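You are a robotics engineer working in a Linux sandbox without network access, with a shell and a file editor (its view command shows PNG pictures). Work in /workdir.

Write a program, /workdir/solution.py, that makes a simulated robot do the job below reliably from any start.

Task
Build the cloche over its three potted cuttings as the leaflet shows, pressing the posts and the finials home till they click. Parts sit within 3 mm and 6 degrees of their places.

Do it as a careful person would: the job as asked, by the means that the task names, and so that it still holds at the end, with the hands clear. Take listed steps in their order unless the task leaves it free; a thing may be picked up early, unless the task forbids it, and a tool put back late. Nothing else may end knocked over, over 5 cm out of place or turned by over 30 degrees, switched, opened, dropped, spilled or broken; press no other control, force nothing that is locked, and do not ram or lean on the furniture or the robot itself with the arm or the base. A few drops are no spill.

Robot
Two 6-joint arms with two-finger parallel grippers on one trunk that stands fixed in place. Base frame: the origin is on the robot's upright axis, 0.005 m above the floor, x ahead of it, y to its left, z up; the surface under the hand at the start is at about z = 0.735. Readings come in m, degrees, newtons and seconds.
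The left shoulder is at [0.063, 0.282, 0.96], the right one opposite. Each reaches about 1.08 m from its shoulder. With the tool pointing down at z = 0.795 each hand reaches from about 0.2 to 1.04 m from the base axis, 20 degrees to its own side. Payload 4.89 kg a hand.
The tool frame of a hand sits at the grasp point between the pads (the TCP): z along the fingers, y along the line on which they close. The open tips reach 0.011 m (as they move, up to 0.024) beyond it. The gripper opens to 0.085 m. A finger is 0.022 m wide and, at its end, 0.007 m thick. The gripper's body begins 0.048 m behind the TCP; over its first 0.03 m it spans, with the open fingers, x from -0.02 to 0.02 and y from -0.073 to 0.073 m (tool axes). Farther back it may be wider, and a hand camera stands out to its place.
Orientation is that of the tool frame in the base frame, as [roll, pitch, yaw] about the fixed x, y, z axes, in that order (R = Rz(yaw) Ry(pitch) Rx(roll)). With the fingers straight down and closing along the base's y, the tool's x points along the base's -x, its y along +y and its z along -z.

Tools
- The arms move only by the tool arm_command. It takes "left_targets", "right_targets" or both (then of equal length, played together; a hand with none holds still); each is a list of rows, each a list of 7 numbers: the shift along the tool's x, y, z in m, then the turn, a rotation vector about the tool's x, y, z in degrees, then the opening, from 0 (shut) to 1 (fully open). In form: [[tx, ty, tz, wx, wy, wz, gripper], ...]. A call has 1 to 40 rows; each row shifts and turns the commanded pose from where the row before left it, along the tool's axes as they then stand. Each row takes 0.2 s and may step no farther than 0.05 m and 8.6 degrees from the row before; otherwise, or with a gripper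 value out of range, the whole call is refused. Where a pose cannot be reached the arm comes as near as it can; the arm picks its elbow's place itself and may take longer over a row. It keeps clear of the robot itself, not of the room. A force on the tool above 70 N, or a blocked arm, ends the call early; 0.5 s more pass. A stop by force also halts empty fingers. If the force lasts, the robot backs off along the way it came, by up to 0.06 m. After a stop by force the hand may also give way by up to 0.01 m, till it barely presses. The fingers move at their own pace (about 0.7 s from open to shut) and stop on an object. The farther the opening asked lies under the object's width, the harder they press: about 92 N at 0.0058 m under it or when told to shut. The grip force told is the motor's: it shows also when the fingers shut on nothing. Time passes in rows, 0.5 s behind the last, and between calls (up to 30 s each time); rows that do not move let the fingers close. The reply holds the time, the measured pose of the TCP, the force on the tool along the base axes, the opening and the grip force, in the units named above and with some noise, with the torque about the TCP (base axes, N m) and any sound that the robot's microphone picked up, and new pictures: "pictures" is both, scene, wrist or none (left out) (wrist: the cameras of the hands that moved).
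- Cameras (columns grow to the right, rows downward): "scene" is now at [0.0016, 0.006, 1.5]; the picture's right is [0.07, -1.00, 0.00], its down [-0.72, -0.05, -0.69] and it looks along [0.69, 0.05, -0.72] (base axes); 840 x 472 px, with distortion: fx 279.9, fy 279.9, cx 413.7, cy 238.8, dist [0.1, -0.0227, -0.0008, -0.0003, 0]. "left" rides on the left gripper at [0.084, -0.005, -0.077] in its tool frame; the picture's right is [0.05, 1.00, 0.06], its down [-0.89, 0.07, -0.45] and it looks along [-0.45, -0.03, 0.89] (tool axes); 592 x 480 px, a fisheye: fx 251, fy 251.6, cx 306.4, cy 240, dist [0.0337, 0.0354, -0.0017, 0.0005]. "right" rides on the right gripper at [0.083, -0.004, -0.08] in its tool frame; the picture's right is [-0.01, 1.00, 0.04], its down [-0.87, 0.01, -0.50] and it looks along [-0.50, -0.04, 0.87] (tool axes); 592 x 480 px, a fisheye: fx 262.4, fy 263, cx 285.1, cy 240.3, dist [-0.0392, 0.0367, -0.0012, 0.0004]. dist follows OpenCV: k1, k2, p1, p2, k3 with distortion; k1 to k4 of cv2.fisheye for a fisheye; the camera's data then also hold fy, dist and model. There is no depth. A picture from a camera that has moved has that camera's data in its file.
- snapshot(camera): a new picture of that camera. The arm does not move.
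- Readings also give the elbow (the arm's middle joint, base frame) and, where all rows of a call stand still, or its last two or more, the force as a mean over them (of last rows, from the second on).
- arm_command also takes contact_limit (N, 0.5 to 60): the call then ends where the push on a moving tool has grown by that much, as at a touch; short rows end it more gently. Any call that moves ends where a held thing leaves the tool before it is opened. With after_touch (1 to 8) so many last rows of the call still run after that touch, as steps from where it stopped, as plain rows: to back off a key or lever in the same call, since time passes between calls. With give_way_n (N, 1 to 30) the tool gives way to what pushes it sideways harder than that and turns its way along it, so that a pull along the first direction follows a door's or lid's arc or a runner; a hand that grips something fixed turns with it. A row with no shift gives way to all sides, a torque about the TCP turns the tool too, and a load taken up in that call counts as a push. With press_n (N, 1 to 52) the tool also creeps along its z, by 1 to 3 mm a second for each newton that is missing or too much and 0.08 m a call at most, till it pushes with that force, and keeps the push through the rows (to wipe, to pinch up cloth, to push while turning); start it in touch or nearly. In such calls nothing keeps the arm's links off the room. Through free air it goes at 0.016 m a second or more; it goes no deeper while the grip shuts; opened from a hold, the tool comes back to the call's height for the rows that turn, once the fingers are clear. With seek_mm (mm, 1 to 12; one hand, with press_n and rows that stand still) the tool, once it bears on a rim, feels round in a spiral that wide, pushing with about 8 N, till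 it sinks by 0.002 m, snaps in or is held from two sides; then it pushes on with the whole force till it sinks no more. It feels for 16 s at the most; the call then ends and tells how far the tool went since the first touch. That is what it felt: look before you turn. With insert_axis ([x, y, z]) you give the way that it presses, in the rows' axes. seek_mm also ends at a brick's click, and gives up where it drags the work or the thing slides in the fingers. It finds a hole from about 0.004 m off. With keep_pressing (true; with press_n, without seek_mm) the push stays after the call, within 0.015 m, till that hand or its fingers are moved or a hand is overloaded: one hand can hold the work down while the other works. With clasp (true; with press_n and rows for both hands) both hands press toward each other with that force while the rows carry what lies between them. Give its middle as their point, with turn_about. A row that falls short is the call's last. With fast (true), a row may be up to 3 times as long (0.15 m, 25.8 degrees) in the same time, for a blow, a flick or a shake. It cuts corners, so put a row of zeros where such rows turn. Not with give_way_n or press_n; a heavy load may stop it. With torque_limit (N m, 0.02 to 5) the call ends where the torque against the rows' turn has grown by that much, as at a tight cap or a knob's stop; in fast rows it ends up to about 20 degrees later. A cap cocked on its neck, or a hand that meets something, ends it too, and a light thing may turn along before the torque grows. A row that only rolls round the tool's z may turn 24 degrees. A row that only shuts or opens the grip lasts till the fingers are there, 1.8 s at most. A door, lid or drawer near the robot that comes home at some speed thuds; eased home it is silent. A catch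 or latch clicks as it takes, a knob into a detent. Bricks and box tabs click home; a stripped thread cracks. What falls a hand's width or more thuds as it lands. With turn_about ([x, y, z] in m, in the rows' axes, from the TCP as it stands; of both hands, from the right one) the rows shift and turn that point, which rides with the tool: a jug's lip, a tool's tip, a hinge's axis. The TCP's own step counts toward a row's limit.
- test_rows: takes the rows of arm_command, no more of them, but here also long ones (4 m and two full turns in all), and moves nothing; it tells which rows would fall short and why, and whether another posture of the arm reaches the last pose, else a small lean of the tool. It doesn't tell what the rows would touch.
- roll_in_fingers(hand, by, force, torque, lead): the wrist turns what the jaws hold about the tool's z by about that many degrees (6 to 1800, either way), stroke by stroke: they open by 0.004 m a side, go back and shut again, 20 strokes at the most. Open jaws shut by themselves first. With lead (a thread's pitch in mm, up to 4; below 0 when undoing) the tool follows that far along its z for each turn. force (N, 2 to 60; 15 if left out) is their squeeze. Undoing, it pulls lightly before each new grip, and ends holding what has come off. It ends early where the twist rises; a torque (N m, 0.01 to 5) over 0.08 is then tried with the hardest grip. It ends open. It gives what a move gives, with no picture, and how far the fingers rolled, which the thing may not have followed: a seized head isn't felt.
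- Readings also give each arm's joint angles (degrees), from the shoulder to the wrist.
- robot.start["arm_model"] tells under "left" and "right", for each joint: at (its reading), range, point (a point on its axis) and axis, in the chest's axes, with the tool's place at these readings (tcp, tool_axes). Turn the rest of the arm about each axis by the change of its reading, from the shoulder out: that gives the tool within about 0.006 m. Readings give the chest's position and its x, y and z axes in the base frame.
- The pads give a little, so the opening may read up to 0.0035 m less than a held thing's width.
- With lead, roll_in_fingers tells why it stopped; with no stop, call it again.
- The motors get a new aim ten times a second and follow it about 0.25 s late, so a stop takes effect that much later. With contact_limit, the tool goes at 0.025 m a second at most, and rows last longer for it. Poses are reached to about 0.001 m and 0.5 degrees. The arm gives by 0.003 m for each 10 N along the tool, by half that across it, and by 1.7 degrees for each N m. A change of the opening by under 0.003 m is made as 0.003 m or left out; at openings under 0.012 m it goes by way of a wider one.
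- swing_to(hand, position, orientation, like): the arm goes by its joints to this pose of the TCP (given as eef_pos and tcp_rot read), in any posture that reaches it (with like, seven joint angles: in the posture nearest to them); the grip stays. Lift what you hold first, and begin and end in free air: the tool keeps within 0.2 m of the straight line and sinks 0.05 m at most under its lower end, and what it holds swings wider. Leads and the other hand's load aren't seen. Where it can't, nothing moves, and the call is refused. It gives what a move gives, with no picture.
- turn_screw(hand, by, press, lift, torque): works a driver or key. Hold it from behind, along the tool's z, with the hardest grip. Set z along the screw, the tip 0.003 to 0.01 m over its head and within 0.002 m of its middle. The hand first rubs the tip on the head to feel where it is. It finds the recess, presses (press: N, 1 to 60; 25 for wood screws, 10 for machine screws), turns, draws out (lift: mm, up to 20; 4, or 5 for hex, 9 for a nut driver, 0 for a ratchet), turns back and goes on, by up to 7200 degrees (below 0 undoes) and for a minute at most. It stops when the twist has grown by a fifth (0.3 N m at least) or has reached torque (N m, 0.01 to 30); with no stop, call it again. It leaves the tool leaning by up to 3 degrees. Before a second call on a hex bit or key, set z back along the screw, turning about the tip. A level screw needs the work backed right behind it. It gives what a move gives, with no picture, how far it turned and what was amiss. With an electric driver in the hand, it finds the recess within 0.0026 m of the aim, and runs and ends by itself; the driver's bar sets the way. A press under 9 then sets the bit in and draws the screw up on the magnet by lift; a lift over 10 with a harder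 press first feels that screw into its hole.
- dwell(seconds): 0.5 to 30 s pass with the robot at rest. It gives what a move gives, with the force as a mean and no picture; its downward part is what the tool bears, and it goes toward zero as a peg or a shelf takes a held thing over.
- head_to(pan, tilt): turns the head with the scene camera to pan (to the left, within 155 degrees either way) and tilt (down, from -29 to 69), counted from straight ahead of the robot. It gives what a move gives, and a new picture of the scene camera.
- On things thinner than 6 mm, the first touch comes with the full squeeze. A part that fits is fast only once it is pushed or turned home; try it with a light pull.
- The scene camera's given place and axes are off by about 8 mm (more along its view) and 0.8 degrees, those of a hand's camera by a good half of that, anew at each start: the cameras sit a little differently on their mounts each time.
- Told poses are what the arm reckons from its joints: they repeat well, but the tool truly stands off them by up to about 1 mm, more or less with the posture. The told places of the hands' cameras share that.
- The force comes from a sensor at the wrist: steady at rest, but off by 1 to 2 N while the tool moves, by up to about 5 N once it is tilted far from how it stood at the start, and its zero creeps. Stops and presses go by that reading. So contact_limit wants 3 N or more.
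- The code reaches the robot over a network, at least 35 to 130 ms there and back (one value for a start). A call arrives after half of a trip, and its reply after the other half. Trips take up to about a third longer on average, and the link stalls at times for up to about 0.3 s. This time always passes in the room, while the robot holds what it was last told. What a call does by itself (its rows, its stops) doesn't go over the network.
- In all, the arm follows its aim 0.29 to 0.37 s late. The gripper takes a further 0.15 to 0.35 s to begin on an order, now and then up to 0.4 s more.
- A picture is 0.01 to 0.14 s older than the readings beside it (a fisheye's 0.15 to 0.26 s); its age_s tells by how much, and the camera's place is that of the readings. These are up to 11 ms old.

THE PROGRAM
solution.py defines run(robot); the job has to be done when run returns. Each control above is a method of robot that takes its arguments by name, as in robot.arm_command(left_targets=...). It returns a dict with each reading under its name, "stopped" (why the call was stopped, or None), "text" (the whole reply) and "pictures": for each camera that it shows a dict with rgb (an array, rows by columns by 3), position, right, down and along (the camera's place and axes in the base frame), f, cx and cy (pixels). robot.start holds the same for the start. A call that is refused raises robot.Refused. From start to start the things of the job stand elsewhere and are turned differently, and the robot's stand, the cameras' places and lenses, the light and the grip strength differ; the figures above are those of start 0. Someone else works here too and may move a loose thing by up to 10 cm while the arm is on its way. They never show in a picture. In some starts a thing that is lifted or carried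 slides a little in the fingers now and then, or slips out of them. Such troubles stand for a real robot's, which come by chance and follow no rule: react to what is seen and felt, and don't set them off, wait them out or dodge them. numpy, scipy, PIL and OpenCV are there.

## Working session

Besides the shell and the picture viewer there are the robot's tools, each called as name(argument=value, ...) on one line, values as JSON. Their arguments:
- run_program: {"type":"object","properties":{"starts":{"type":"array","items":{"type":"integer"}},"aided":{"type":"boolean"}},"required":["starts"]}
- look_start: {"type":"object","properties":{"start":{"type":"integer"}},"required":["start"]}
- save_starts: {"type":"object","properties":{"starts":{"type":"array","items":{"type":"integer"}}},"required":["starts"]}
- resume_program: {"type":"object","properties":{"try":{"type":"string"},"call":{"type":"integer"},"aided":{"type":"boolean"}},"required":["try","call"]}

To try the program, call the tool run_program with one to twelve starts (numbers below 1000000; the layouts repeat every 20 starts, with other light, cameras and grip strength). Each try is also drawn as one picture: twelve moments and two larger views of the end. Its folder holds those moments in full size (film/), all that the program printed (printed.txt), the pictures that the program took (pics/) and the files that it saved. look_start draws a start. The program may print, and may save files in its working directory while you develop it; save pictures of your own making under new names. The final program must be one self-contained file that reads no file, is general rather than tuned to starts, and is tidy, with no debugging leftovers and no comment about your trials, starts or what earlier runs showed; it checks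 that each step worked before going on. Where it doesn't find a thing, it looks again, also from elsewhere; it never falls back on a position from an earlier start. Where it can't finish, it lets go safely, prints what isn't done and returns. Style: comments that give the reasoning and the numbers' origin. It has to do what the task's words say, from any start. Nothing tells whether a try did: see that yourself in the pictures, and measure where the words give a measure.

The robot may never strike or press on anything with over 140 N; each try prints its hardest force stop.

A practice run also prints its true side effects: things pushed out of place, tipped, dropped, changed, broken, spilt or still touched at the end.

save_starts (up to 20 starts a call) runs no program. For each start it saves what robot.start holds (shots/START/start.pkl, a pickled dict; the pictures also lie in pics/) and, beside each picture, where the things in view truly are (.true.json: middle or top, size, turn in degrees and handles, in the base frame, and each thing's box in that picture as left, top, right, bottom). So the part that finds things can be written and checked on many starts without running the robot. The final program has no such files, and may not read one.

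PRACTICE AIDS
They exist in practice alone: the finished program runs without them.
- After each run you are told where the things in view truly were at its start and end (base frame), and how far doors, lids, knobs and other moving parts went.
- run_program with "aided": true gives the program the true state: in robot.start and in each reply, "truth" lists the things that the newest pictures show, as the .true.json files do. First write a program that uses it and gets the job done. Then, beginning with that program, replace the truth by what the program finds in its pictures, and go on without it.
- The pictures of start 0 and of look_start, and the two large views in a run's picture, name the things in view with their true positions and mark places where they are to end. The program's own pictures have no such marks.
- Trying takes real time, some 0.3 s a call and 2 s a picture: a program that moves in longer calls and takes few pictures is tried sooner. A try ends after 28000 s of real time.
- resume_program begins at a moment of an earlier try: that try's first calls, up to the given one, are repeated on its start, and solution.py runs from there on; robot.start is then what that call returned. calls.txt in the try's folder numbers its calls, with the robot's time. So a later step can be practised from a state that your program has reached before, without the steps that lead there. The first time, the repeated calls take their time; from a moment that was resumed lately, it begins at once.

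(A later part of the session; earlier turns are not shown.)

```bash
cd /workdir && cat src/c_vision.py src/c_find.py
```

```text
# ---------------------------------------------------------------------------
# Seeing: the parts' edges are fitted to those in the hands' pictures
# ---------------------------------------------------------------------------

PROFILE_STEP = 0.5      # pixels between the samples across an edge
FAINT_EDGE = 0.06       # a step in colour of this share of the brightness counts half


def nudge(amounts):
    """The small move by these three shifts in mm and three turns in degrees."""
    return shift(*np.multiply(amounts[:3], MM)) @ turn(*amounts[3:])


def gripper_solids(opening):
    """What the camera sees of its own gripper, in the tool's frame and a little too large."""
    half, tip = opening / 2 / MM, tip_reach(opening) / MM
    shapes = [block(78, 100, -130, -56)]
    for s in (-1, 1):
        shapes += [block(24, 9, tip - 40, tip + 1, y=s * (half + 4.7)),
                   block(17, 11, tip - 50, tip - 4, y=s * (half + 13)),
                   block(42, 32, tip - 52, tip - 36, y=s * (half + 17))
                   + block(42, 70, -75, -50, y=s * 42)]
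    return [Solid("gripper", np.array(shape) * MM) for shape in shapes]


class View:
    """A picture from a hand's fisheye camera."""

    def __init__(self, picture, hand):
        self.hand, self.tool, self.gripper = hand, hand.pose, gripper_solids(hand.width)
        axes = np.column_stack([picture["right"], picture["down"], picture["along"]])
        self.told = make_pose(picture["position"], Rotation.from_matrix(axes).as_matrix())
        self.focal = np.array([picture["f"], picture["fy"]])
        self.centre = np.array([picture["cx"], picture["cy"]])
        self.distortion = np.r_[1, picture["dist"]][::-1]
        self.rgb = np.asarray(picture["rgb"], np.float32)

    @property
    def pose(self):
        return self.told @ nudge(self.hand.mount)

    def project(self, points):
        seen = apply(inv(self.pose), points)
        aside = norm(seen[..., :2], axis=-1, keepdims=True) + 1e-12
        angle = np.arctan2(aside, seen[..., 2:])
        spread = angle * np.polyval(self.distortion, angle ** 2)
        return self.centre + self.focal * seen[..., :2] / aside * spread

    def shows(self, points, parts=()):
        """Which of these points are in the lens's circle, behind neither the gripper nor a part."""
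        pixels = self.project(points)
        size = np.array(self.rgb.shape[1::-1])
        shown = np.all((pixels > 3) & (pixels < size - 4), 1)
        shown &= norm(pixels - size / 2, axis=1) < 0.47 * size[0]
        for pose, solids in [(self.tool, self.gripper)] + [(p.pose, p.kind.solids) for p in parts]:
            eye, local = apply(inv(pose), self.pose[:3, 3]), apply(inv(pose), points)
            for solid in solids:
                if solid.stuff != "acrylic":
                    shown[shown] = ~solid.hides(eye, local[shown])
        return shown


def sample(image, pixels):
    return cv2.remap(image, pixels.astype(np.float32), None, cv2.INTER_LINEAR,
                     borderMode=cv2.BORDER_REPLICATE)


class Outline:
    """The edges that a part should show in a view, and what the picture has across each."""

    def __init__(self, view, part, parts, reach):
        self.view = view
        points, along, left, right = part.kind.edges.transpose(1, 0, 2)
        gaze = unit(points - apply(inv(part.pose), view.pose[:3, 3]))
        facing = (left * gaze).sum(1) < 0, (right * gaze).sum(1) < 0
        bend = (left * right).sum(1)
        # The facets of a round side meet at a flat angle; they show only against the background.
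        rounded = (bend > 0.7) & (bend < 0.9999)
        keep = np.where(rounded, facing[0] ^ facing[1], facing[0] | facing[1])
        keep &= abs((along * gaze).sum(1)) < 0.985
        keep[keep] = view.shows(apply(part.pose, (points + (left + right) * 0.15 * MM)[keep]), parts)
        self.points = apply(part.pose, points[keep])
        self.pixels = view.project(self.points)
        tangents = unit(view.project(apply(part.pose, (points + along * MM)[keep])) - self.pixels)
        self.normals = tangents[:, ::-1] * [1, -1]
        self.offsets = np.arange(-reach, reach + PROFILE_STEP / 2, PROFILE_STEP)
        self.steps = np.zeros((len(self.points), len(self.offsets)))
        if keep.any():
            across = self.pixels[:, None] + self.offsets[:, None] * self.normals[:, None]
            colours = np.mean([sample(view.rgb, across + t * tangents[:, None])
                               for t in (-1.5, -0.5, 0.5, 1.5)], 0)
            slope = ndimage.gaussian_filter1d(colours, 1.1, 1, order=1, mode="nearest") / PROFILE_STEP
            # A change of hue tells a part from its shadow, so it counts double.
            slope = 2 * slope - slope.mean(2, keepdims=True)
            self.steps = norm(slope, axis=2) / (colours.mean((1, 2))[:, None] + 20)

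    def peaks(self):
        """The strength (0 to 1) of the picture's edges along each profile, and their places."""
        before, here, after = (np.roll(self.steps, k, 1) for k in (1, 0, -1))
        is_peak = (here > before) & (here >= after)
        is_peak[:, [0, 1, -2, -1]] = False
        between = (after - before) / np.where(is_peak, 4 * here - 2 * before - 2 * after, np.inf)
        return (is_peak * here ** 2 / (here ** 2 + FAINT_EDGE ** 2),
                self.offsets + between * PROFILE_STEP)

    def match(self, expected, within):
        """The picture's edge nearest to each expected place, and how far it can be trusted."""
        strengths, places = self.peaks()
        trust = strengths * np.exp(-0.5 * ((places.T - expected).T / within) ** 2)
        best = np.arange(len(trust)), trust.argmax(1)
        return places[best], trust[best]

    def moved(self, move):
        """By how many pixels each edge moves across itself when the part is moved so."""
        return ((self.view.project(apply(move, self.points)) - self.pixels) * self.normals).sum(1)


def shares(slopes):
    """Weights that give a few edges across a part as much say as the many along it."""
    ways = unit(slopes)
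    spread = ways.T @ ways / max(len(ways), 1) + 0.04 * np.eye(ways.shape[1])
    leverage = ((ways @ inv(spread)) * ways).sum(1)
    return leverage / (leverage.sum() + 1e-9)


def search(strengths, slopes):
    """The move within -1..1 on each axis that lays the most edges on strong ones.

    slopes tells how many pixels each edge moves for each axis. Random moves are tried
    on blurred profiles, then ever closer round the best ones on ever sharper profiles.
    """
    random = np.random.default_rng(0)
    rows, weights = np.arange(len(slopes)), shares(slopes)
    best, spread = np.zeros((1, slopes.shape[1])), 1.0
    sweep = np.sqrt((slopes ** 2).sum(1) @ weights)
    for keep in (60, 30, 10, 1):
        blur = max(0.6, sweep * spread / 14) / PROFILE_STEP
        bell = -0.5 * (np.arange(-int(3 * blur), int(3 * blur) + 1) / blur) ** 2
        field = np.exp(ndimage.grey_dilation(np.log(strengths + 1e-6), structure=bell[None]))
        tries = best[random.integers(len(best), size=2500)]
        tries = np.vstack([best, (tries + random.uniform(-spread, spread, tries.shape)).clip(-1, 1)])
        columns = np.rint(tries @ slopes.T / PROFILE_STEP + field.shape[1] // 2).astype(int)
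        scores = field[rows, columns.clip(0, field.shape[1] - 1)] @ weights - 0.02 * (tries ** 2).sum(1)
        best, spread = tries[np.argsort(-scores)[:keep]], spread / 3
    return best[0]


def outlines_of(part, views, parts, reach):
    """The outlines of a part and of all that it carries."""
    return [Outline(view, piece, parts, reach) for view in views
            for piece in [part] + [other for other in parts if other.carrier is part]]


def agreement(part, views, parts):
    """How well a part's edges meet the pictures' where it is thought to be, from 0 to 1."""
    outlines = outlines_of(part, views, parts, 4)
    trust = np.concatenate([o.match(0, 0.7)[1] for o in outlines])
    slopes = np.vstack([np.column_stack([o.moved(shift(*step)) for step in MM * np.eye(3)])
                        for o in outlines])
    return trust @ shares(slopes) * len(trust) / (len(trust) + 3)


def fit(part, views, parts, spans, pivot=None):
    """Moves a part so that its edges meet the pictures'; returns their agreement.

    spans: how far it may be off, as for nudge, in the frame of the pivot (by default the
    level frame at the part's middle). parts: all that may hide it, itself included.
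    """
    pivot = shift(*part.middle()) if pivot is None else pivot
    axes = np.diag(spans)[np.flatnonzero(spans)]
    amounts = np.zeros(len(axes))

    def move(step):
        return pivot @ nudge((amounts + step) @ axes) @ inv(pivot @ nudge(amounts @ axes))

    for reach, share in ((50, 1.0), (14, 0.25), (4, 0), (4, 0)):
        outlines = outlines_of(part, views, parts, reach)
        slopes = np.vstack([np.column_stack([o.moved(move(step)) / 0.01
                                             for step in 0.01 * np.eye(len(axes))])
                            for o in outlines])
        if len(slopes) < 8:
            return 0.0
        step = np.zeros(len(axes))
        if share:
            every = len(slopes) // 700 + 1
            strengths = np.vstack([o.peaks()[0] for o in outlines])
            step = share * search(strengths[::every], share * slopes[::every])
        else:
            for within in (1.0, 0.7, 0.7):
                places, trust = np.hstack([o.match(o.moved(move(step)), within) for o in outlines])
                # Neighbouring samples err alike, so together they count as a dozen
                # measurements of 0.3 pixels each, against the spans as two sigmas.
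                weighted = slopes.T * trust * 12 / 0.3 ** 2 / len(trust)
                step = np.linalg.solve(weighted @ slopes + 4 * np.eye(len(axes)),
                                       weighted @ places - 4 * amounts)
        part.put(move(step) @ part.pose, part.carrier)
        amounts = amounts + step
    return agreement(part, views, parts)


def calibrate(base, views, hands):
    """Finds the cameras' mounts and the base's pose together; returns the base's true scale.

    The views look at the base from all round, so that an error of a mount moves it
    another way in each of them, while an error of its own pose moves it the same way.
    """
    start, matches = base.pose, []
    for view in views:
        fit(base, [view], [base], (14, 14, 16, 0, 0, 4))
        outline = Outline(view, base, [base], 4)
        matches.append((outline, inv(base.pose), *outline.match(0, 1.5)))
        base.put(start)

    def set_up(x):
        for hand, mount in zip(hands, x[5:].reshape(-1, 6)):
            hand.mount = mount
        base.put(start @ nudge([*x[:3], 0, 0, x[3]]))
        return base.pose @ np.diag([*[1 + x[4] / 100] * 3, 1])

    def misses(x):
        scaled = set_up(x)
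        # The mounts are off by some 4 mm and half a degree.
        return np.concatenate([(outline.moved(scaled @ back) - places) * np.sqrt(trust)
                               for outline, back, places, trust in matches]
                              + [x[5:] / np.tile([4, 4, 4, 0.5, 0.5, 0.5], len(hands))])

    x = np.zeros(5 + 6 * len(hands))
    for within in (1.5, 0.8, 0.6, 0.6):
        x = least_squares(misses, x, loss="soft_l1", f_scale=0.4).x
        scaled, back = set_up(x), inv(base.pose)
        matches = [(outline, back, *outline.match(outline.moved(scaled @ back), within))
                   for outline in outlines_of(base, views, [base], 10)]
    return 1 + x[4] / 100


# ---------------------------------------------------------------------------
# Finding the parts on the table, roughly
# ---------------------------------------------------------------------------

CELL = 2.5 * MM
PLAN_X, PLAN_Y = np.arange(0.25, 1.15, CELL), np.arange(-0.75, 0.75, CELL)


def plan_points(height, every=1):
    x, y = np.meshgrid(PLAN_X[::every], PLAN_Y[::every])
    return np.dstack([x, y, np.full_like(x, height)])


def ramp(value, low, high):
    return np.clip((value - low) / (high - low), 0, 1)


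def signs(view, table):
    """For each kind of surface, how much each pixel looks like it, from 0 to 1.

    Colours are taken as logarithms against the table's, which cancels the light's and the
    camera's cast. So measured, red over green is -0.25 for the paint and the panes' edges,
    0.15 for brass and 0.6 for clay and leaves; blue over green is -0.65 for brass.
    """
    logs = np.log(cv2.GaussianBlur(view.rgb, (0, 0), 0.7) + 4)
    middle = plan_points(table, 8)[15:-15, 12:-14].reshape(-1, 3)
    middle = middle[view.shows(middle)]
    if len(middle):
        logs -= np.median(sample(logs, view.project(middle)[None])[0], 0)
    red, light, blue = logs[..., 0] - logs[..., 1], logs[..., 1], logs[..., 2] - logs[..., 1]
    disc = cv2.getStructuringElement(cv2.MORPH_ELLIPSE, (9, 9))
    # Upright edges all run towards the pixel that lies straight below the camera.
    rows, columns = np.indices(light.shape)
    outward = unit(np.dstack([columns, rows]) - view.project(view.pose[:3, 3] - UP))
    across, down = cv2.Scharr(light, -1, 1, 0) / 32, cv2.Scharr(light, -1, 0, 1) / 32
    upright = (abs(across * outward[..., 1] - down * outward[..., 0])
               - 2 * abs(across * outward[..., 0] + down * outward[..., 1])).astype(np.float32)
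    return {
        "paint": ramp(red, -0.08, -0.2),
        "leaf": ramp(red, 0.25, 0.45) * ramp(blue, -0.7, -0.4),
        "brass": ramp(blue, -0.25, -0.5) * ramp(red, -0.08, 0) * ramp(red, 0.5, 0.35),
        "acrylic": ramp(cv2.morphologyEx(red, cv2.MORPH_BLACKHAT, disc), 0.02, 0.1)
        * ramp(light, -0.4, -0.2),
        # A post mirrors what is round it; only its grooves are always dark.
        "groove": ramp(cv2.dilate(upright, None), 0.02, 0.1) * ramp(abs(red - 0.05), 0.25, 0.15),
    }


class Plan:
    """The table as seen from straight above, put together from several views."""

    def __init__(self, views, table, scale):
        self.views, self.table, self.size = views, table, scale * MM
        self.signs = [signs(view, table) for view in views]

    def layer(self, surface, height):
        """The signs of a surface at a height in mm: the views agree only on what is that high."""
        points = plan_points(self.table + height * self.size, 4)
        cells = np.dstack(np.meshgrid(np.arange(len(PLAN_X)), np.arange(len(PLAN_Y)))) / 4
        total, weights = 0.0, 0.02
        for view, found in zip(self.views, self.signs):
            away = norm(points - view.pose[:3, 3], axis=2)
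            weight = view.shows(points.reshape(-1, 3)).reshape(away.shape) / (1 + (away / 0.35) ** 6)
            weight = sample(weight.astype(np.float32), cells)
            pixels = sample(view.project(points).astype(np.float32), cells)
            total, weights = total + weight * sample(found[surface], pixels), weights + weight
        return total / weights

    def stencil(self, shapes, yaw):
        """A filter that adds up the means over some (weight, outline in mm) shapes."""
        half = int(max(abs(np.array(shape)[:, :2]).sum(1).max() for _, shape in shapes)
                   * self.size / CELL) + 1
        stencil = np.zeros((2 * half + 1,) * 2, np.float32)
        for weight, shape in shapes:
            corners = apply(turn(z=yaw), shape)[:, :2] * self.size / CELL + half
            fine = np.zeros((4 * len(stencil),) * 2, np.float32)
            cv2.fillConvexPoly(fine, cv2.convexHull(np.rint(4 * corners + 1.5).astype(np.int32)), 1)
            stencil += weight * 16 / fine.sum() * cv2.resize(fine, stencil.shape,
                                                             interpolation=cv2.INTER_AREA)
        return stencil

    def matches(self, layers, yaws=(0,), count=3, apart=0.03):
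        """The (score, pose) of the best places for some (layer, shapes) pairs."""
        scores, angles = np.full(layers[0][0].shape, -np.inf), np.zeros(layers[0][0].shape)
        for yaw in yaws:
            score = sum(cv2.filter2D(layer, -1, self.stencil(shapes, yaw)) for layer, shapes in layers)
            angles[score > scores], scores = yaw, np.maximum(score, scores)
        points, found = plan_points(self.table), []
        for _ in range(count):
            cell = np.unravel_index(scores.argmax(), scores.shape)
            found.append((scores[cell], shift(*points[cell]) @ turn(z=angles[cell])))
            scores[norm(points - points[cell], axis=2) < apart] = -np.inf
        return found

    def candidates(self, name):
        """The likeliest places of a part or of a filled stand, the best first."""
        def patch(length, width, x=0.0, y=0.0):
            return block(length, width, 0, 0, x, y)

        def contrast(length, width, margin, weight=1.0):
            """The mean over a rectangle less the mean over a margin round it."""
            inner, outer = length * width, (length + 2 * margin) * (width + 2 * margin)
            weight *= outer / (outer - inner)
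            return [(weight, patch(length, width)),
                    (-weight, patch(length + 2 * margin, width + 2 * margin))]

        yaws = range(0, 180, 4)
        if name == "base":
            shapes = contrast(BASE_LENGTH, BASE_WIDTH, 20)
            return self.matches([(self.layer("paint", BASE_TOP), shapes)], yaws)
        if name == "frame":
            shapes = contrast(151, 94, 21, -0.8) + contrast(192, 135, 20, 0.4)
            return self.matches([(self.layer("paint", FRAME_HEIGHT), shapes)], yaws)
        if name == "roof":
            return self.matches([(self.layer("paint", RIDGE_TOP), contrast(178, 17, 25)),
                                 (self.layer("paint", 12), contrast(178, 122, 25, 0.5))], yaws)
        if name == "pot":
            return self.matches([(self.layer("leaf", z), contrast(32, 32, 8, 0.5)) for z in (40, 60)],
                                count=5, apart=0.035)
        if name == "finial":
            return self.matches([(self.layer("brass", 9), contrast(22, 12, 10))], range(0, 180, 15),
                                count=6, apart=0.02)
        if name == "post stand":
            layer = np.sort([self.layer("groove", z) for z in (40, 60, 80, 100)], 0)[:2].mean(0)
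            shapes = [(w / 4, patch(s, s, (i - 1.5) * POST_PITCH)) for i in range(4)
                      for w, s in ((1, 16), (-1, 48))]
            return self.matches([(layer, shapes)], yaws)
        layer = self.layer("acrylic", PANE_FLOOR + PANE_HEIGHT)
        shapes = [(w / 4, patch(length + more, 4 + more, 0, (i - 1.5) * PANE_PITCH))
                  for i, length in enumerate(np.repeat(list(PANE_LENGTHS.values()), 2))
                  for w, more in ((1, 0), (-1, 24))]
        return self.matches([(layer, shapes)], range(0, 360, 3))
```

```bash
cd /workdir && cat src/d_job.py dev/truthworld.py
```

```text
# ---------------------------------------------------------------------------
# The job
# ---------------------------------------------------------------------------

HEADROOM = 0.03         # under whatever travels over the table
LOOK_HEIGHT = 0.065     # over a grip: the part is then in full view ahead of the fingertips
AWKWARD = 15            # cost; a finial's two leaning poses come to 10 at their best
SIDE_PUSH = 2.5         # N; more than friction gives under a light touch
MAX_PRESS = 58          # N; a push fit takes up to 49 N, and the arm stops at 70 N


def excess(value, allowed):
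    return max(0.0, value - allowed)


class Builder:
    def __init__(self, robot):
        self.robot = robot
        self.hands = [Hand(robot, "left"), Hand(robot, "right")]
        self.world = World(robot, self.hands)

    # Planning ---------------------------------------------------------------

    def cost(self, hand, pose, opening, obstacles, rise=0.0):
        """How awkward it is to work at this pose and so much above it; inf where it can't be."""
        stretch, bend, roll = hand.posture(shift(z=rise) @ pose)
        if stretch > MAX_STRETCH or abs(roll) > MAX_ROLL or abs(bend) > 60:
            return np.inf
        centres, radii = hand.spheres(pose, opening)
        gap = min([0.03] + [part.clearance(centres, radii) for part in obstacles
                            if distance(part.pose, pose) < 0.45])
        if gap < 0:
            return np.inf
        # The leaflet and the plants behind the kit are not modelled, so the camera
        # had better stay on the robot's side of the parts.
        beyond = excess((centres[:, 0] + radii).max(), self.world.far_edge - 0.03)
        return (0.02 / (gap + 0.002) + excess(stretch, 0.76) / 0.02 + excess(abs(roll), 90) / 100
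                + angle_between(pose[:3, 2], -UP) / 12 + abs(bend) / 60 + beyond / 0.03)

    def plan(self, part, goals, grips=None):
        """The best (cost, hand, grip, index of the goal) to take a part to one of these poses."""
        kind, others = part.kind, self.world.others(part)
        picks = [(self.cost(hand, part.pose @ grip, kind.opening, others, kind.lift), hand, grip)
                 for hand in self.hands for grip in grips or kind.grips]
        best, known = (np.inf, None, None, None), {}
        for first, hand, grip in sorted(picks, key=lambda pick: pick[0]):
            if first >= best[0]:
                break
            for index, goal in enumerate(goals):
                key = hand.side, tuple((goal @ grip).round(4).flat)
                if key not in known:
                    known[key] = self.cost(hand, goal @ grip, kind.opening, others,
                                           kind.depth + 0.025)
                if first + known[key] < best[0]:
                    best = first + known[key], hand, grip, index
        return best

    def free_seats(self, kind):
        """The seats on the base that are still empty, in all their ways round."""
        taken = [part.local for part in self.world.built() if part.kind is kind]
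        return [seat @ way for seat in kind.seats for way in kind.turns
                if all(distance(seat, other) > 0.01 for other in taken)]

    # Moving about -----------------------------------------------------------

    def travel(self, hand, goal, rise=0.01):
        """Goes up, over everything on the way, and down to this pose."""
        for other in self.hands:
            if other is not hand:
                self.park(other)
        self.fly(hand, goal, rise)

    def fly(self, hand, goal, rise):
        load = self.world.load(hand)
        hang, sweep = 0.03, 0.11
        if load is not None:
            corners = apply(load.local, load.kind.corners)
            hang = max(hang, *((-corners @ pose[2, :3]).max() for pose in (hand.aim, goal)))
            sweep = max(sweep, norm(corners, axis=1).max() + 0.02)
        way = np.linspace(hand.aim[:2, 3], goal[:2, 3], 20)
        height = self.world.top_near(way, sweep) + hang + HEADROOM
        corners = [shift(z=rise) @ hand.aim]
        if norm(way[0] - way[-1]) > 0.015 or norm(turn_vector(inv(hand.aim) @ goal)) > 10:
            ends = [hand.drawn_in(shift(z=excess(height, pose[2, 3])) @ pose)
                    for pose in (corners[0], goal)]
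            corners = ends if norm((ends[0] - corners[0])[:2, 3]) < MM else corners + ends
        corners = [corner for corner in corners if distance(corner, goal) > 3 * MM]
        self.go(hand, *corners, goal)

    def go(self, hand, *corners, **options):
        """A move through free air."""
        stopped = hand.move(*corners, rest=1, **options)
        if not hand.is_at(hand.aim):
            hand.aim = hand.pose
        if stopped:
            raise Setback(f"the {hand.side} arm was stopped: {stopped}")

    def park(self, hand):
        """Takes a hand back to its own side, out of the other's way."""
        home = shift(0.38, hand.sign * 0.36, self.world.table + 0.34) @ tool_axes()
        if distance(hand.aim, home) > 0.01:
            self.fly(hand, home, 0.01)

    # Taking and setting parts -----------------------------------------------

    def pick(self, part, goals, grips=None):
        """Takes a part with a grip that suits one of goals(); returns the hand."""
        kind = part.kind
        for _ in range(6):
            _, hand, grip, _ = self.plan(part, goals(), grips)
            if hand is None:
                raise GiveUp(f"no hand can take the {part.name} to its place")
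            above = hand.drawn_in(shift(z=LOOK_HEIGHT) @ part.pose @ grip)
            hand.opening = max(kind.opening, 0.06)
            self.travel(hand, above)
            self.world.locate(part, hand)
            above = hand.drawn_in(shift(z=LOOK_HEIGHT) @ part.pose @ grip)
            if distance(above, hand.aim) < 0.012 and norm(turn_vector(inv(above) @ hand.aim)) < 10:
                break
        else:
            raise Setback(f"the {part.name} is never where it was last seen")
        goal = part.pose @ grip
        hand.opening = kind.opening
        self.go(hand, hand.drawn_in(shift(z=0.045) @ goal), step=8 * MM)
        if hand.move(goal, step=5 * MM, contact_limit=5) and distance(hand.pose, goal) > 3 * MM:
            raise Setback(f"the fingers met something on their way to the {part.name}")
        hand.set_opening(kind.shut)
        if abs(hand.width - kind.width) > 3 * MM:
            hand.set_opening(kind.opening)
            raise Setback(f"the fingers shut to {hand.width / MM:.1f} mm on the {part.name}")
        # The pads centre the part and square it to themselves; the rest stays as it was.
        off = inv(hand.pose) @ goal
        part.carrier = hand
        part.local = shift(off[0, 3], 0, off[2, 3]) @ turn(y=turn_vector(off)[1]) @ inv(grip)
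        self.world.note_grip(part, hand)
        self.go(hand, shift(z=kind.lift) @ hand.aim, step=10 * MM)
        return hand

    def best_seat(self, hand, part):
        kind, others = part.kind, self.world.others(part)
        return min(self.free_seats(kind), key=lambda seat: self.cost(
            hand, self.world.base.pose @ seat @ inv(part.local), kind.opening, others,
            kind.depth + 0.025))

    def set_in(self, hand, part):
        """Takes the held part to a seat and lowers it in; it is still held afterwards."""
        kind, base = part.kind, self.world.base
        seat = self.best_seat(hand, part)

        def tool_at(height):
            return shift(z=height) @ base.pose @ seat @ inv(part.local)

        def height():
            return hand.pose[2, 3] - tool_at(0)[2, 3]

        self.travel(hand, tool_at(kind.depth + 0.025))
        self.world.line_up(part, hand, seat)
        hand.settle(tool_at(kind.depth + 3 * MM), apply(part.local, kind.feet), kind.play)
        hand.sounds.clear()
        if not self.lower(hand, part, height):
            raise Setback(f"the {part.name} sticks {height() / MM:.0f} mm short of its seat")
        if kind.clicks:
            self.press(hand)
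            dbg('pressed', height() / MM, hand.sounds)
        return seat

    def lower(self, hand, part, height):
        """Lowers the held part by feel till height() is used up; tells whether it got there.

        A push from the side means that it has found the opening, and the tool yields.
        Without one it stands on a rim, and the tool circles, wider each time.
        """
        hand.tare()
        radii = [3.0 * MM, 2.4 * MM, 1.8 * MM, 1.3 * MM, 0.8 * MM]
        for _ in range(12):
            if not hand.sink(8 * MM, 1.5 * MM) and not hand.sink(excess(height(), 4 * MM), 5 * MM, 6):
                hand.sink(15 * MM, 1.5 * MM)
            dbg('touch', part.name, height() / MM)
            if height() > 3 * MM and _ == 0:
                self.world.line_up(part, hand, None)
            if height() < 3 * MM:
                return True
            level, middle = hand.aim, part.pose[:3, 3]
            bearing_down = shift(z=-2 * MM) @ level
            hand.move(bearing_down, rest=2)
            before = height()
            dbg('  bear', before / MM, hand.push(), hand.twist(middle))
            if norm(hand.push()[:2]) < SIDE_PUSH:
                if not radii:
                    break
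                radius = radii.pop()
                circles = [shift(*middle + radius * np.array([np.cos(a), np.sin(a), 0]))
                           @ turn(z=0.4 * radius / MM * np.sin(1.5 * a)) @ shift(*-middle)
                           @ bearing_down for a in np.arange(1, 17) * np.pi / 4]
                hand.play(circles + circles[-1:] * 2)
                dbg('  wiggle', radius / MM, height() / MM, hand.push(), hand.twist(middle))
                if before - height() < 0.8 * MM and norm(hand.push()[:2]) < 2 * SIDE_PUSH:
                    hand.move(shift(z=MM) @ level)
                    continue
            push, twist = hand.push()[:2], hand.twist(middle)
            aside = push * GIVE_ACROSS + unit(push) * 0.5 * MM * (norm(push) > 1.5)
            yaw = np.clip(3 * twist, -0.5, 0.5) * (abs(twist) > 0.12)
            hand.move(shift(*aside, 2 * MM) @ shift(*middle) @ turn(z=yaw) @ shift(*-middle) @ hand.aim)
        hand.relax()
        return False

    def press(self, hand):
        """Pushes down harder and harder till the part clicks; tells whether it did."""
        def clicked():
            return any(word in sound for sound in hand.sounds for word in ("snap", "click"))

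        for _ in range(14):
            push = hand.push()
            if clicked() or push[2] > MAX_PRESS - 2:
                break
            # The arm does not give evenly, so the tool yields to what pushes it aside.
            more = min(12, MAX_PRESS - push[2]) * GIVE_ALONG
            if hand.move(shift(*(push[:2] * GIVE_ACROSS), -more) @ hand.aim, rest=2):
                break
        dbg('  push', push, hand.width / MM)
        hand.relax()
        return clicked()

    def let_go(self, hand, part, pose, carrier=None):
        hand.set_opening(part.kind.opening)
        part.put(pose, carrier)
        self.go(hand, hand.drawn_in(shift(z=LOOK_HEIGHT) @ hand.aim), step=20 * MM)

    # Making room ------------------------------------------------------------

    def base_strain(self, offset):
        """How far the arms would have to stretch for the parts still to go on a shifted base."""
        pose, worst = shift(*offset) @ self.world.base.pose, 0.0
        for part in self.world.loose():
            if part.name != "finial":
                hand = min(self.hands, key=lambda h: norm(h.shoulder - part.pose[:3, 3]))
                kind = part.kind
                for seat in kind.seats:
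                    tool = shift(z=kind.depth + 0.03) @ pose @ seat @ kind.grips[0]
                    worst = max(worst, hand.posture(tool)[0])
        return worst

    def base_offset(self):
        """The shortest clear slide of the base that brings all its seats within easy reach."""
        world = self.world
        rim = apply(world.base.pose, outline(block(202, 145, 12, 12)[::2], 15) * MM * world.scale)
        others = [part for part in world.parts
                  if world.base not in (part, part.carrier) and part.carrier not in self.hands]

        def gap(offset):
            way = np.concatenate([rim + t * np.r_[offset, 0] for t in np.linspace(0, 1, 8)])
            return [part.clearance(way, 0) for part in others]

        allowed = np.minimum(gap((0, 0)), 0.025) - MM
        offsets = [np.array(o) * 0.01 for o in itertools.product(range(-20, 1), range(-14, 15, 2))]
        offsets.sort(key=lambda o: norm(o) + 10 * excess(self.base_strain(o), 0.78))
        return next(o for o in offsets if np.all(gap(o) >= allowed))

    def slide_base(self, hand):
        """Draws the base nearer by the post that the hand has just clicked into it."""
        offset = self.base_offset()
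        dbg('offset', offset, self.base_strain(offset))
        if norm(offset) > 0.015:
            self.go(hand, shift(*offset) @ hand.aim, step=6 * MM)
            hand.relax()
            self.world.base.put(shift(*offset) @ self.world.base.pose)

    def lay_handy(self, finial, goals):
        """Takes a finial from straight above and lays it so that a hand can lean over it."""
        kind, others = finial.kind, self.world.others(finial)
        grip, place = kind.grips[0], finial.pose[:3, 3]
        onward = [min(self.cost(hand, goal @ grip, kind.opening, others, 0.04) for goal in goals)
                  for hand in self.hands]
        spots = [shift(x, y, place[2]) @ turn(z=heading) @ turn(y=90)
                 for x, y in [place[:2], *self.world.free_places(finial, 0.06)]
                 for heading in range(0, 360, 30)]
        spots.sort(key=lambda spot: distance(spot, finial.pose) / 0.3 + min(
            self.cost(hand, spot @ grip, kind.opening, others, LOOK_HEIGHT) + more
            for hand, more in zip(self.hands, onward)))
        grips = [finial_grip(yaw, 0, 22) for yaw in (0, 180)]
        hand = self.pick(finial, lambda: spots[:8], grips)
        spot = min(spots[:8], key=lambda spot: self.cost(hand, spot @ inv(finial.local),
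                                                         kind.opening, others))
        dbg('lay at', spot[:3, 3], bearing(spot[:3, 2]))
        self.travel(hand, shift(z=0.025) @ spot @ inv(finial.local))
        hand.sink(0.03, 2 * MM)
        hand.relax()
        self.let_go(hand, finial, spot)

    # The steps --------------------------------------------------------------

    def install(self, name):
        world = self.world
        kind = world.kit[name]

        def goals():
            return [world.base.pose @ seat for seat in self.free_seats(kind)]

        part = min((p for p in world.loose() if p.kind is kind),
                   key=lambda p: self.plan(p, goals())[0])
        if name == "finial":
            dbg('finial cost', self.plan(part, goals())[0])
            if self.plan(part, goals())[0] > AWKWARD:
                self.lay_handy(part, goals())
        hand = self.pick(part, goals)
        seat = self.set_in(hand, part)
        if name == "post":
            self.slide_base(hand)
        self.let_go(hand, part, world.base.pose @ seat, world.base)
        world.confirm(part, hand)

    def recover(self):
        for hand in self.hands:
            part = self.world.load(hand)
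            if part is not None:
                hand.play([hand.aim] * 3)
                dbg('recover', hand.width / MM, hand.sounds)
                self.world.lost(part, hand)
                hand.set_opening(part.kind.opening)
            self.go(hand, hand.drawn_in(shift(z=0.05) @ hand.aim))

    def build(self):
        self.world.survey(self)
        for name in ("pot", "post", "short pane", "long pane", "frame", "roof"):
            setbacks = 0
            while self.free_seats(self.world.kit[name]):
                try:
                    self.install(name)
                except Setback as setback:
                    print(f"Setback: {setback}.")
                    setbacks += 1
                    if setbacks > 3:
                        raise GiveUp(setback)
                    self.recover()
        for hand in self.hands:
            self.park(hand)


def outline(corners, step):
    corners = np.array(corners, float)
    return np.vstack([np.linspace(a, b, int(norm(b - a) / step) + 1, endpoint=False)
                      for a, b in zip(corners, np.roll(corners, -1, 0))])

import pickle, time, traceback
np.set_printoptions(precision=2, suppress=True, linewidth=200)
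LOG = []
def dbg(*a): print('   ', *[round(float(x), 3) if isinstance(x, float) else x for x in a])
NAMES = {'cloche base': 'base', 'potted coleus cutting': 'pot', 'short acrylic pane': 'short pane', 'long acrylic pane': 'long pane', 'cloche top frame': 'frame', 'cloche roof': 'roof', 'grooved post': 'post', 'brass finial': 'finial'}
def tpose(t):
    c = t['centre']
    if t['tilt'] > 45: return shift(*c) @ turn(z=t['yaw']) @ turn(y=90) @ shift(z=-t['size'][2] / 2)
    return shift(c[0], c[1], t['foot_top_z'][0]) @ turn(z=t['yaw'])
class World:
    def __init__(self, robot, hands):
        self.robot, self.hands = robot, hands
        T = [t for t in robot.start['truth'] if t['name'] in NAMES]
        b = next(t for t in T if t['name'] == 'cloche base')
        self.table = b['foot_top_z'][0]; self.scale = (b['size'][0] + b['size'][1]) / .347
        self.kit = make_kit(self.scale)
        self.parts = [Part(self.kit[NAMES[t['name']]], tpose(t)) for t in T]
        self.base = next(p for p in self.parts if p.name == 'base')
        self.far_edge = max(p.corners()[:, 0].max() for p in self.parts)
        for n, k, d in (('post', 'post stand', 0), ('pane', 'pane stand', 90)):
            P = np.array([p.pose[:3, 3] for p in self.parts if p.name.endswith(n)])
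            self.parts.append(Part(self.kit[k], shift(*P.mean(0)[:2], self.table) @ turn(z=d + bearing(P[-1] - P[0]))))
    def others(self, part): return [p for p in self.parts if p is not part]
    def built(self): return [p for p in self.parts if p.carrier is self.base]
    def loose(self): return [p for p in self.parts if p.kind.seats and p.carrier is not self.base and p.carrier not in self.hands]
    def load(self, hand): return next((p for p in self.parts if p.carrier is hand), None)
    def top_near(self, way, sweep):
        top = self.table + 0.09
        for p in self.parts:
            if p.carrier not in self.hands:
                c = p.corners()
                if norm(c[:, None, :2] - way, axis=-1).min() < sweep + .1: top = max(top, c[:, 2].max())
        return top
    def snap(self, hand, tag, part=None, seat=None):
        r = self.robot.snapshot(camera=hand.side)
        p = {k: v for k, v in r['pictures'][hand.side].items() if k != 'rgb'}
        LOG.append(dict(tag=tag, side=hand.side, pic=p, tool=hand.pose, width=hand.width, truth=r.get('truth'), seat=seat,
                        part=None if part is None else self.parts.index(part),
                        parts=[(q.name, q.pose, 'hand' if q.carrier in self.hands else 'base' if q.carrier is self.base else None) for q in self.parts]))
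        return r['truth']
    def update(self, part, T, carrier=None):
        C = [tpose(t) for t in T if NAMES.get(t['name']) == part.name]
        if not C: return print('not in view', part.name)
        new = min(C, key=lambda q: distance(q, part.pose))
        if distance(new, part.pose) > .004: print('MOVED', part.name, (new - part.pose)[:3, 3] * 1e3)
        ways = [np.eye(4)] if part.name == 'finial' else part.kind.turns
        part.put(min((new @ w for w in ways), key=lambda q: norm(q - part.pose)))
    def survey(self, b):
        for h in self.hands:
            b.park(self.hands[h is self.hands[0]])
            for x, y in ((.58, .36), (.84, .34), (.8, .06), (.58, .06)):
                b.go(h, h.drawn_in(shift(x, y * h.sign, self.table + .3) @ tool_axes(), .78)); self.snap(h, 'survey')
            c = self.base.pose[:3, 3] + [0, 0, .025]; az = bearing(c - h.shoulder)
            for yaw, lean, roll, d, ang in ((0, 25, 0, .26, 20), (-100, 0, 0, .24, 5), (-50, 10, 20, .26, 15), (50, 10, -20, .26, 15), (100, 0, 0, .24, 5), (155, 0, 0, .24, 0)):
                A = tool_axes(az + yaw * h.sign, lean) @ turn(x=roll * h.sign)
                T = shift(*c) @ A @ shift(-.084 + d * np.sin(np.radians(ang)), 0, .078 - d * np.cos(np.radians(ang)))
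                T[2, 3] = max(T[2, 3], self.table + .19)
                b.go(h, h.drawn_in(T, .78)); self.snap(h, 'cal')
    def locate(self, part, hand): self.update(part, self.snap(hand, 'locate', part))
    def note_grip(self, part, hand):
        self.snap(hand, 'grip', part); dbg('grip', part.name, hand.side, hand.width / MM, np.array(hand.posture(hand.pose)), angle_between(hand.pose[:3, 2], -UP))
    def line_up(self, part, hand, seat):
        T = self.snap(hand, 'lineup', part, seat); self.update(self.base, T)
        c = apply(part.pose, [0, 0, part.kind.corners[:, 2].max() / 2])
        C = [t for t in T if NAMES.get(t['name']) == part.name]
        if C:
            t = min(C, key=lambda t: norm(t['centre'] - c)); e = (t['centre'] - c) @ hand.pose[:3, :3] * 1e3
            dy = (t['yaw'] - bearing(part.pose[:3, 0]) + 45) % 90 - 45
            dbg('SLIP' if norm(e) > 2.6 or t['tilt'] > 2 else 'inhand', part.name, e, t['tilt'], round(dy, 1), hand.width / MM)
            if norm(e) > 1.2: part.put(shift(*(t['centre'] - c)) @ part.pose, hand)
    def free_places(self, part, gap):
        P = [np.array([x, y, self.table + .01]) for x in np.arange(.5, .8, .05) for y in np.arange(-.4, .41, .05)]
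        return [p[:2] for p in P if all(o.clearance(p[None], 0) > gap for o in self.others(part))]
    def lost(self, part, hand):
        T = self.snap(hand, 'lost', part)
        print('LOST', part.name, 'believed', part.pose[:3, 3] * 1e3, 'table', self.table, [(t['centre'], t['tilt'], t['yaw']) for t in T if NAMES.get(t['name']) == part.name])
        self.update(part, T); part.put(part.pose)
        if part.name != 'finial' and part.pose[2, 2] < .9 or hand.width > part.kind.width - 2.5 * MM: raise GiveUp('lost')
    def confirm(self, part, hand):
        T = self.snap(hand, 'confirm', part); self.update(self.base, T)
        C = [t for t in T if NAMES.get(t['name']) == part.name]
        t = min(C, key=lambda t: distance(tpose(t), part.pose))
        print('SET', part.name, (inv(part.pose) @ tpose(t))[:3, 3] * 1e3, t['tilt'])
def run(robot):
    try: Builder(robot).build()
    except Exception: traceback.print_exc(file=__import__('sys').stdout)
    pickle.dump(LOG, open('log.pkl', 'wb'))
```

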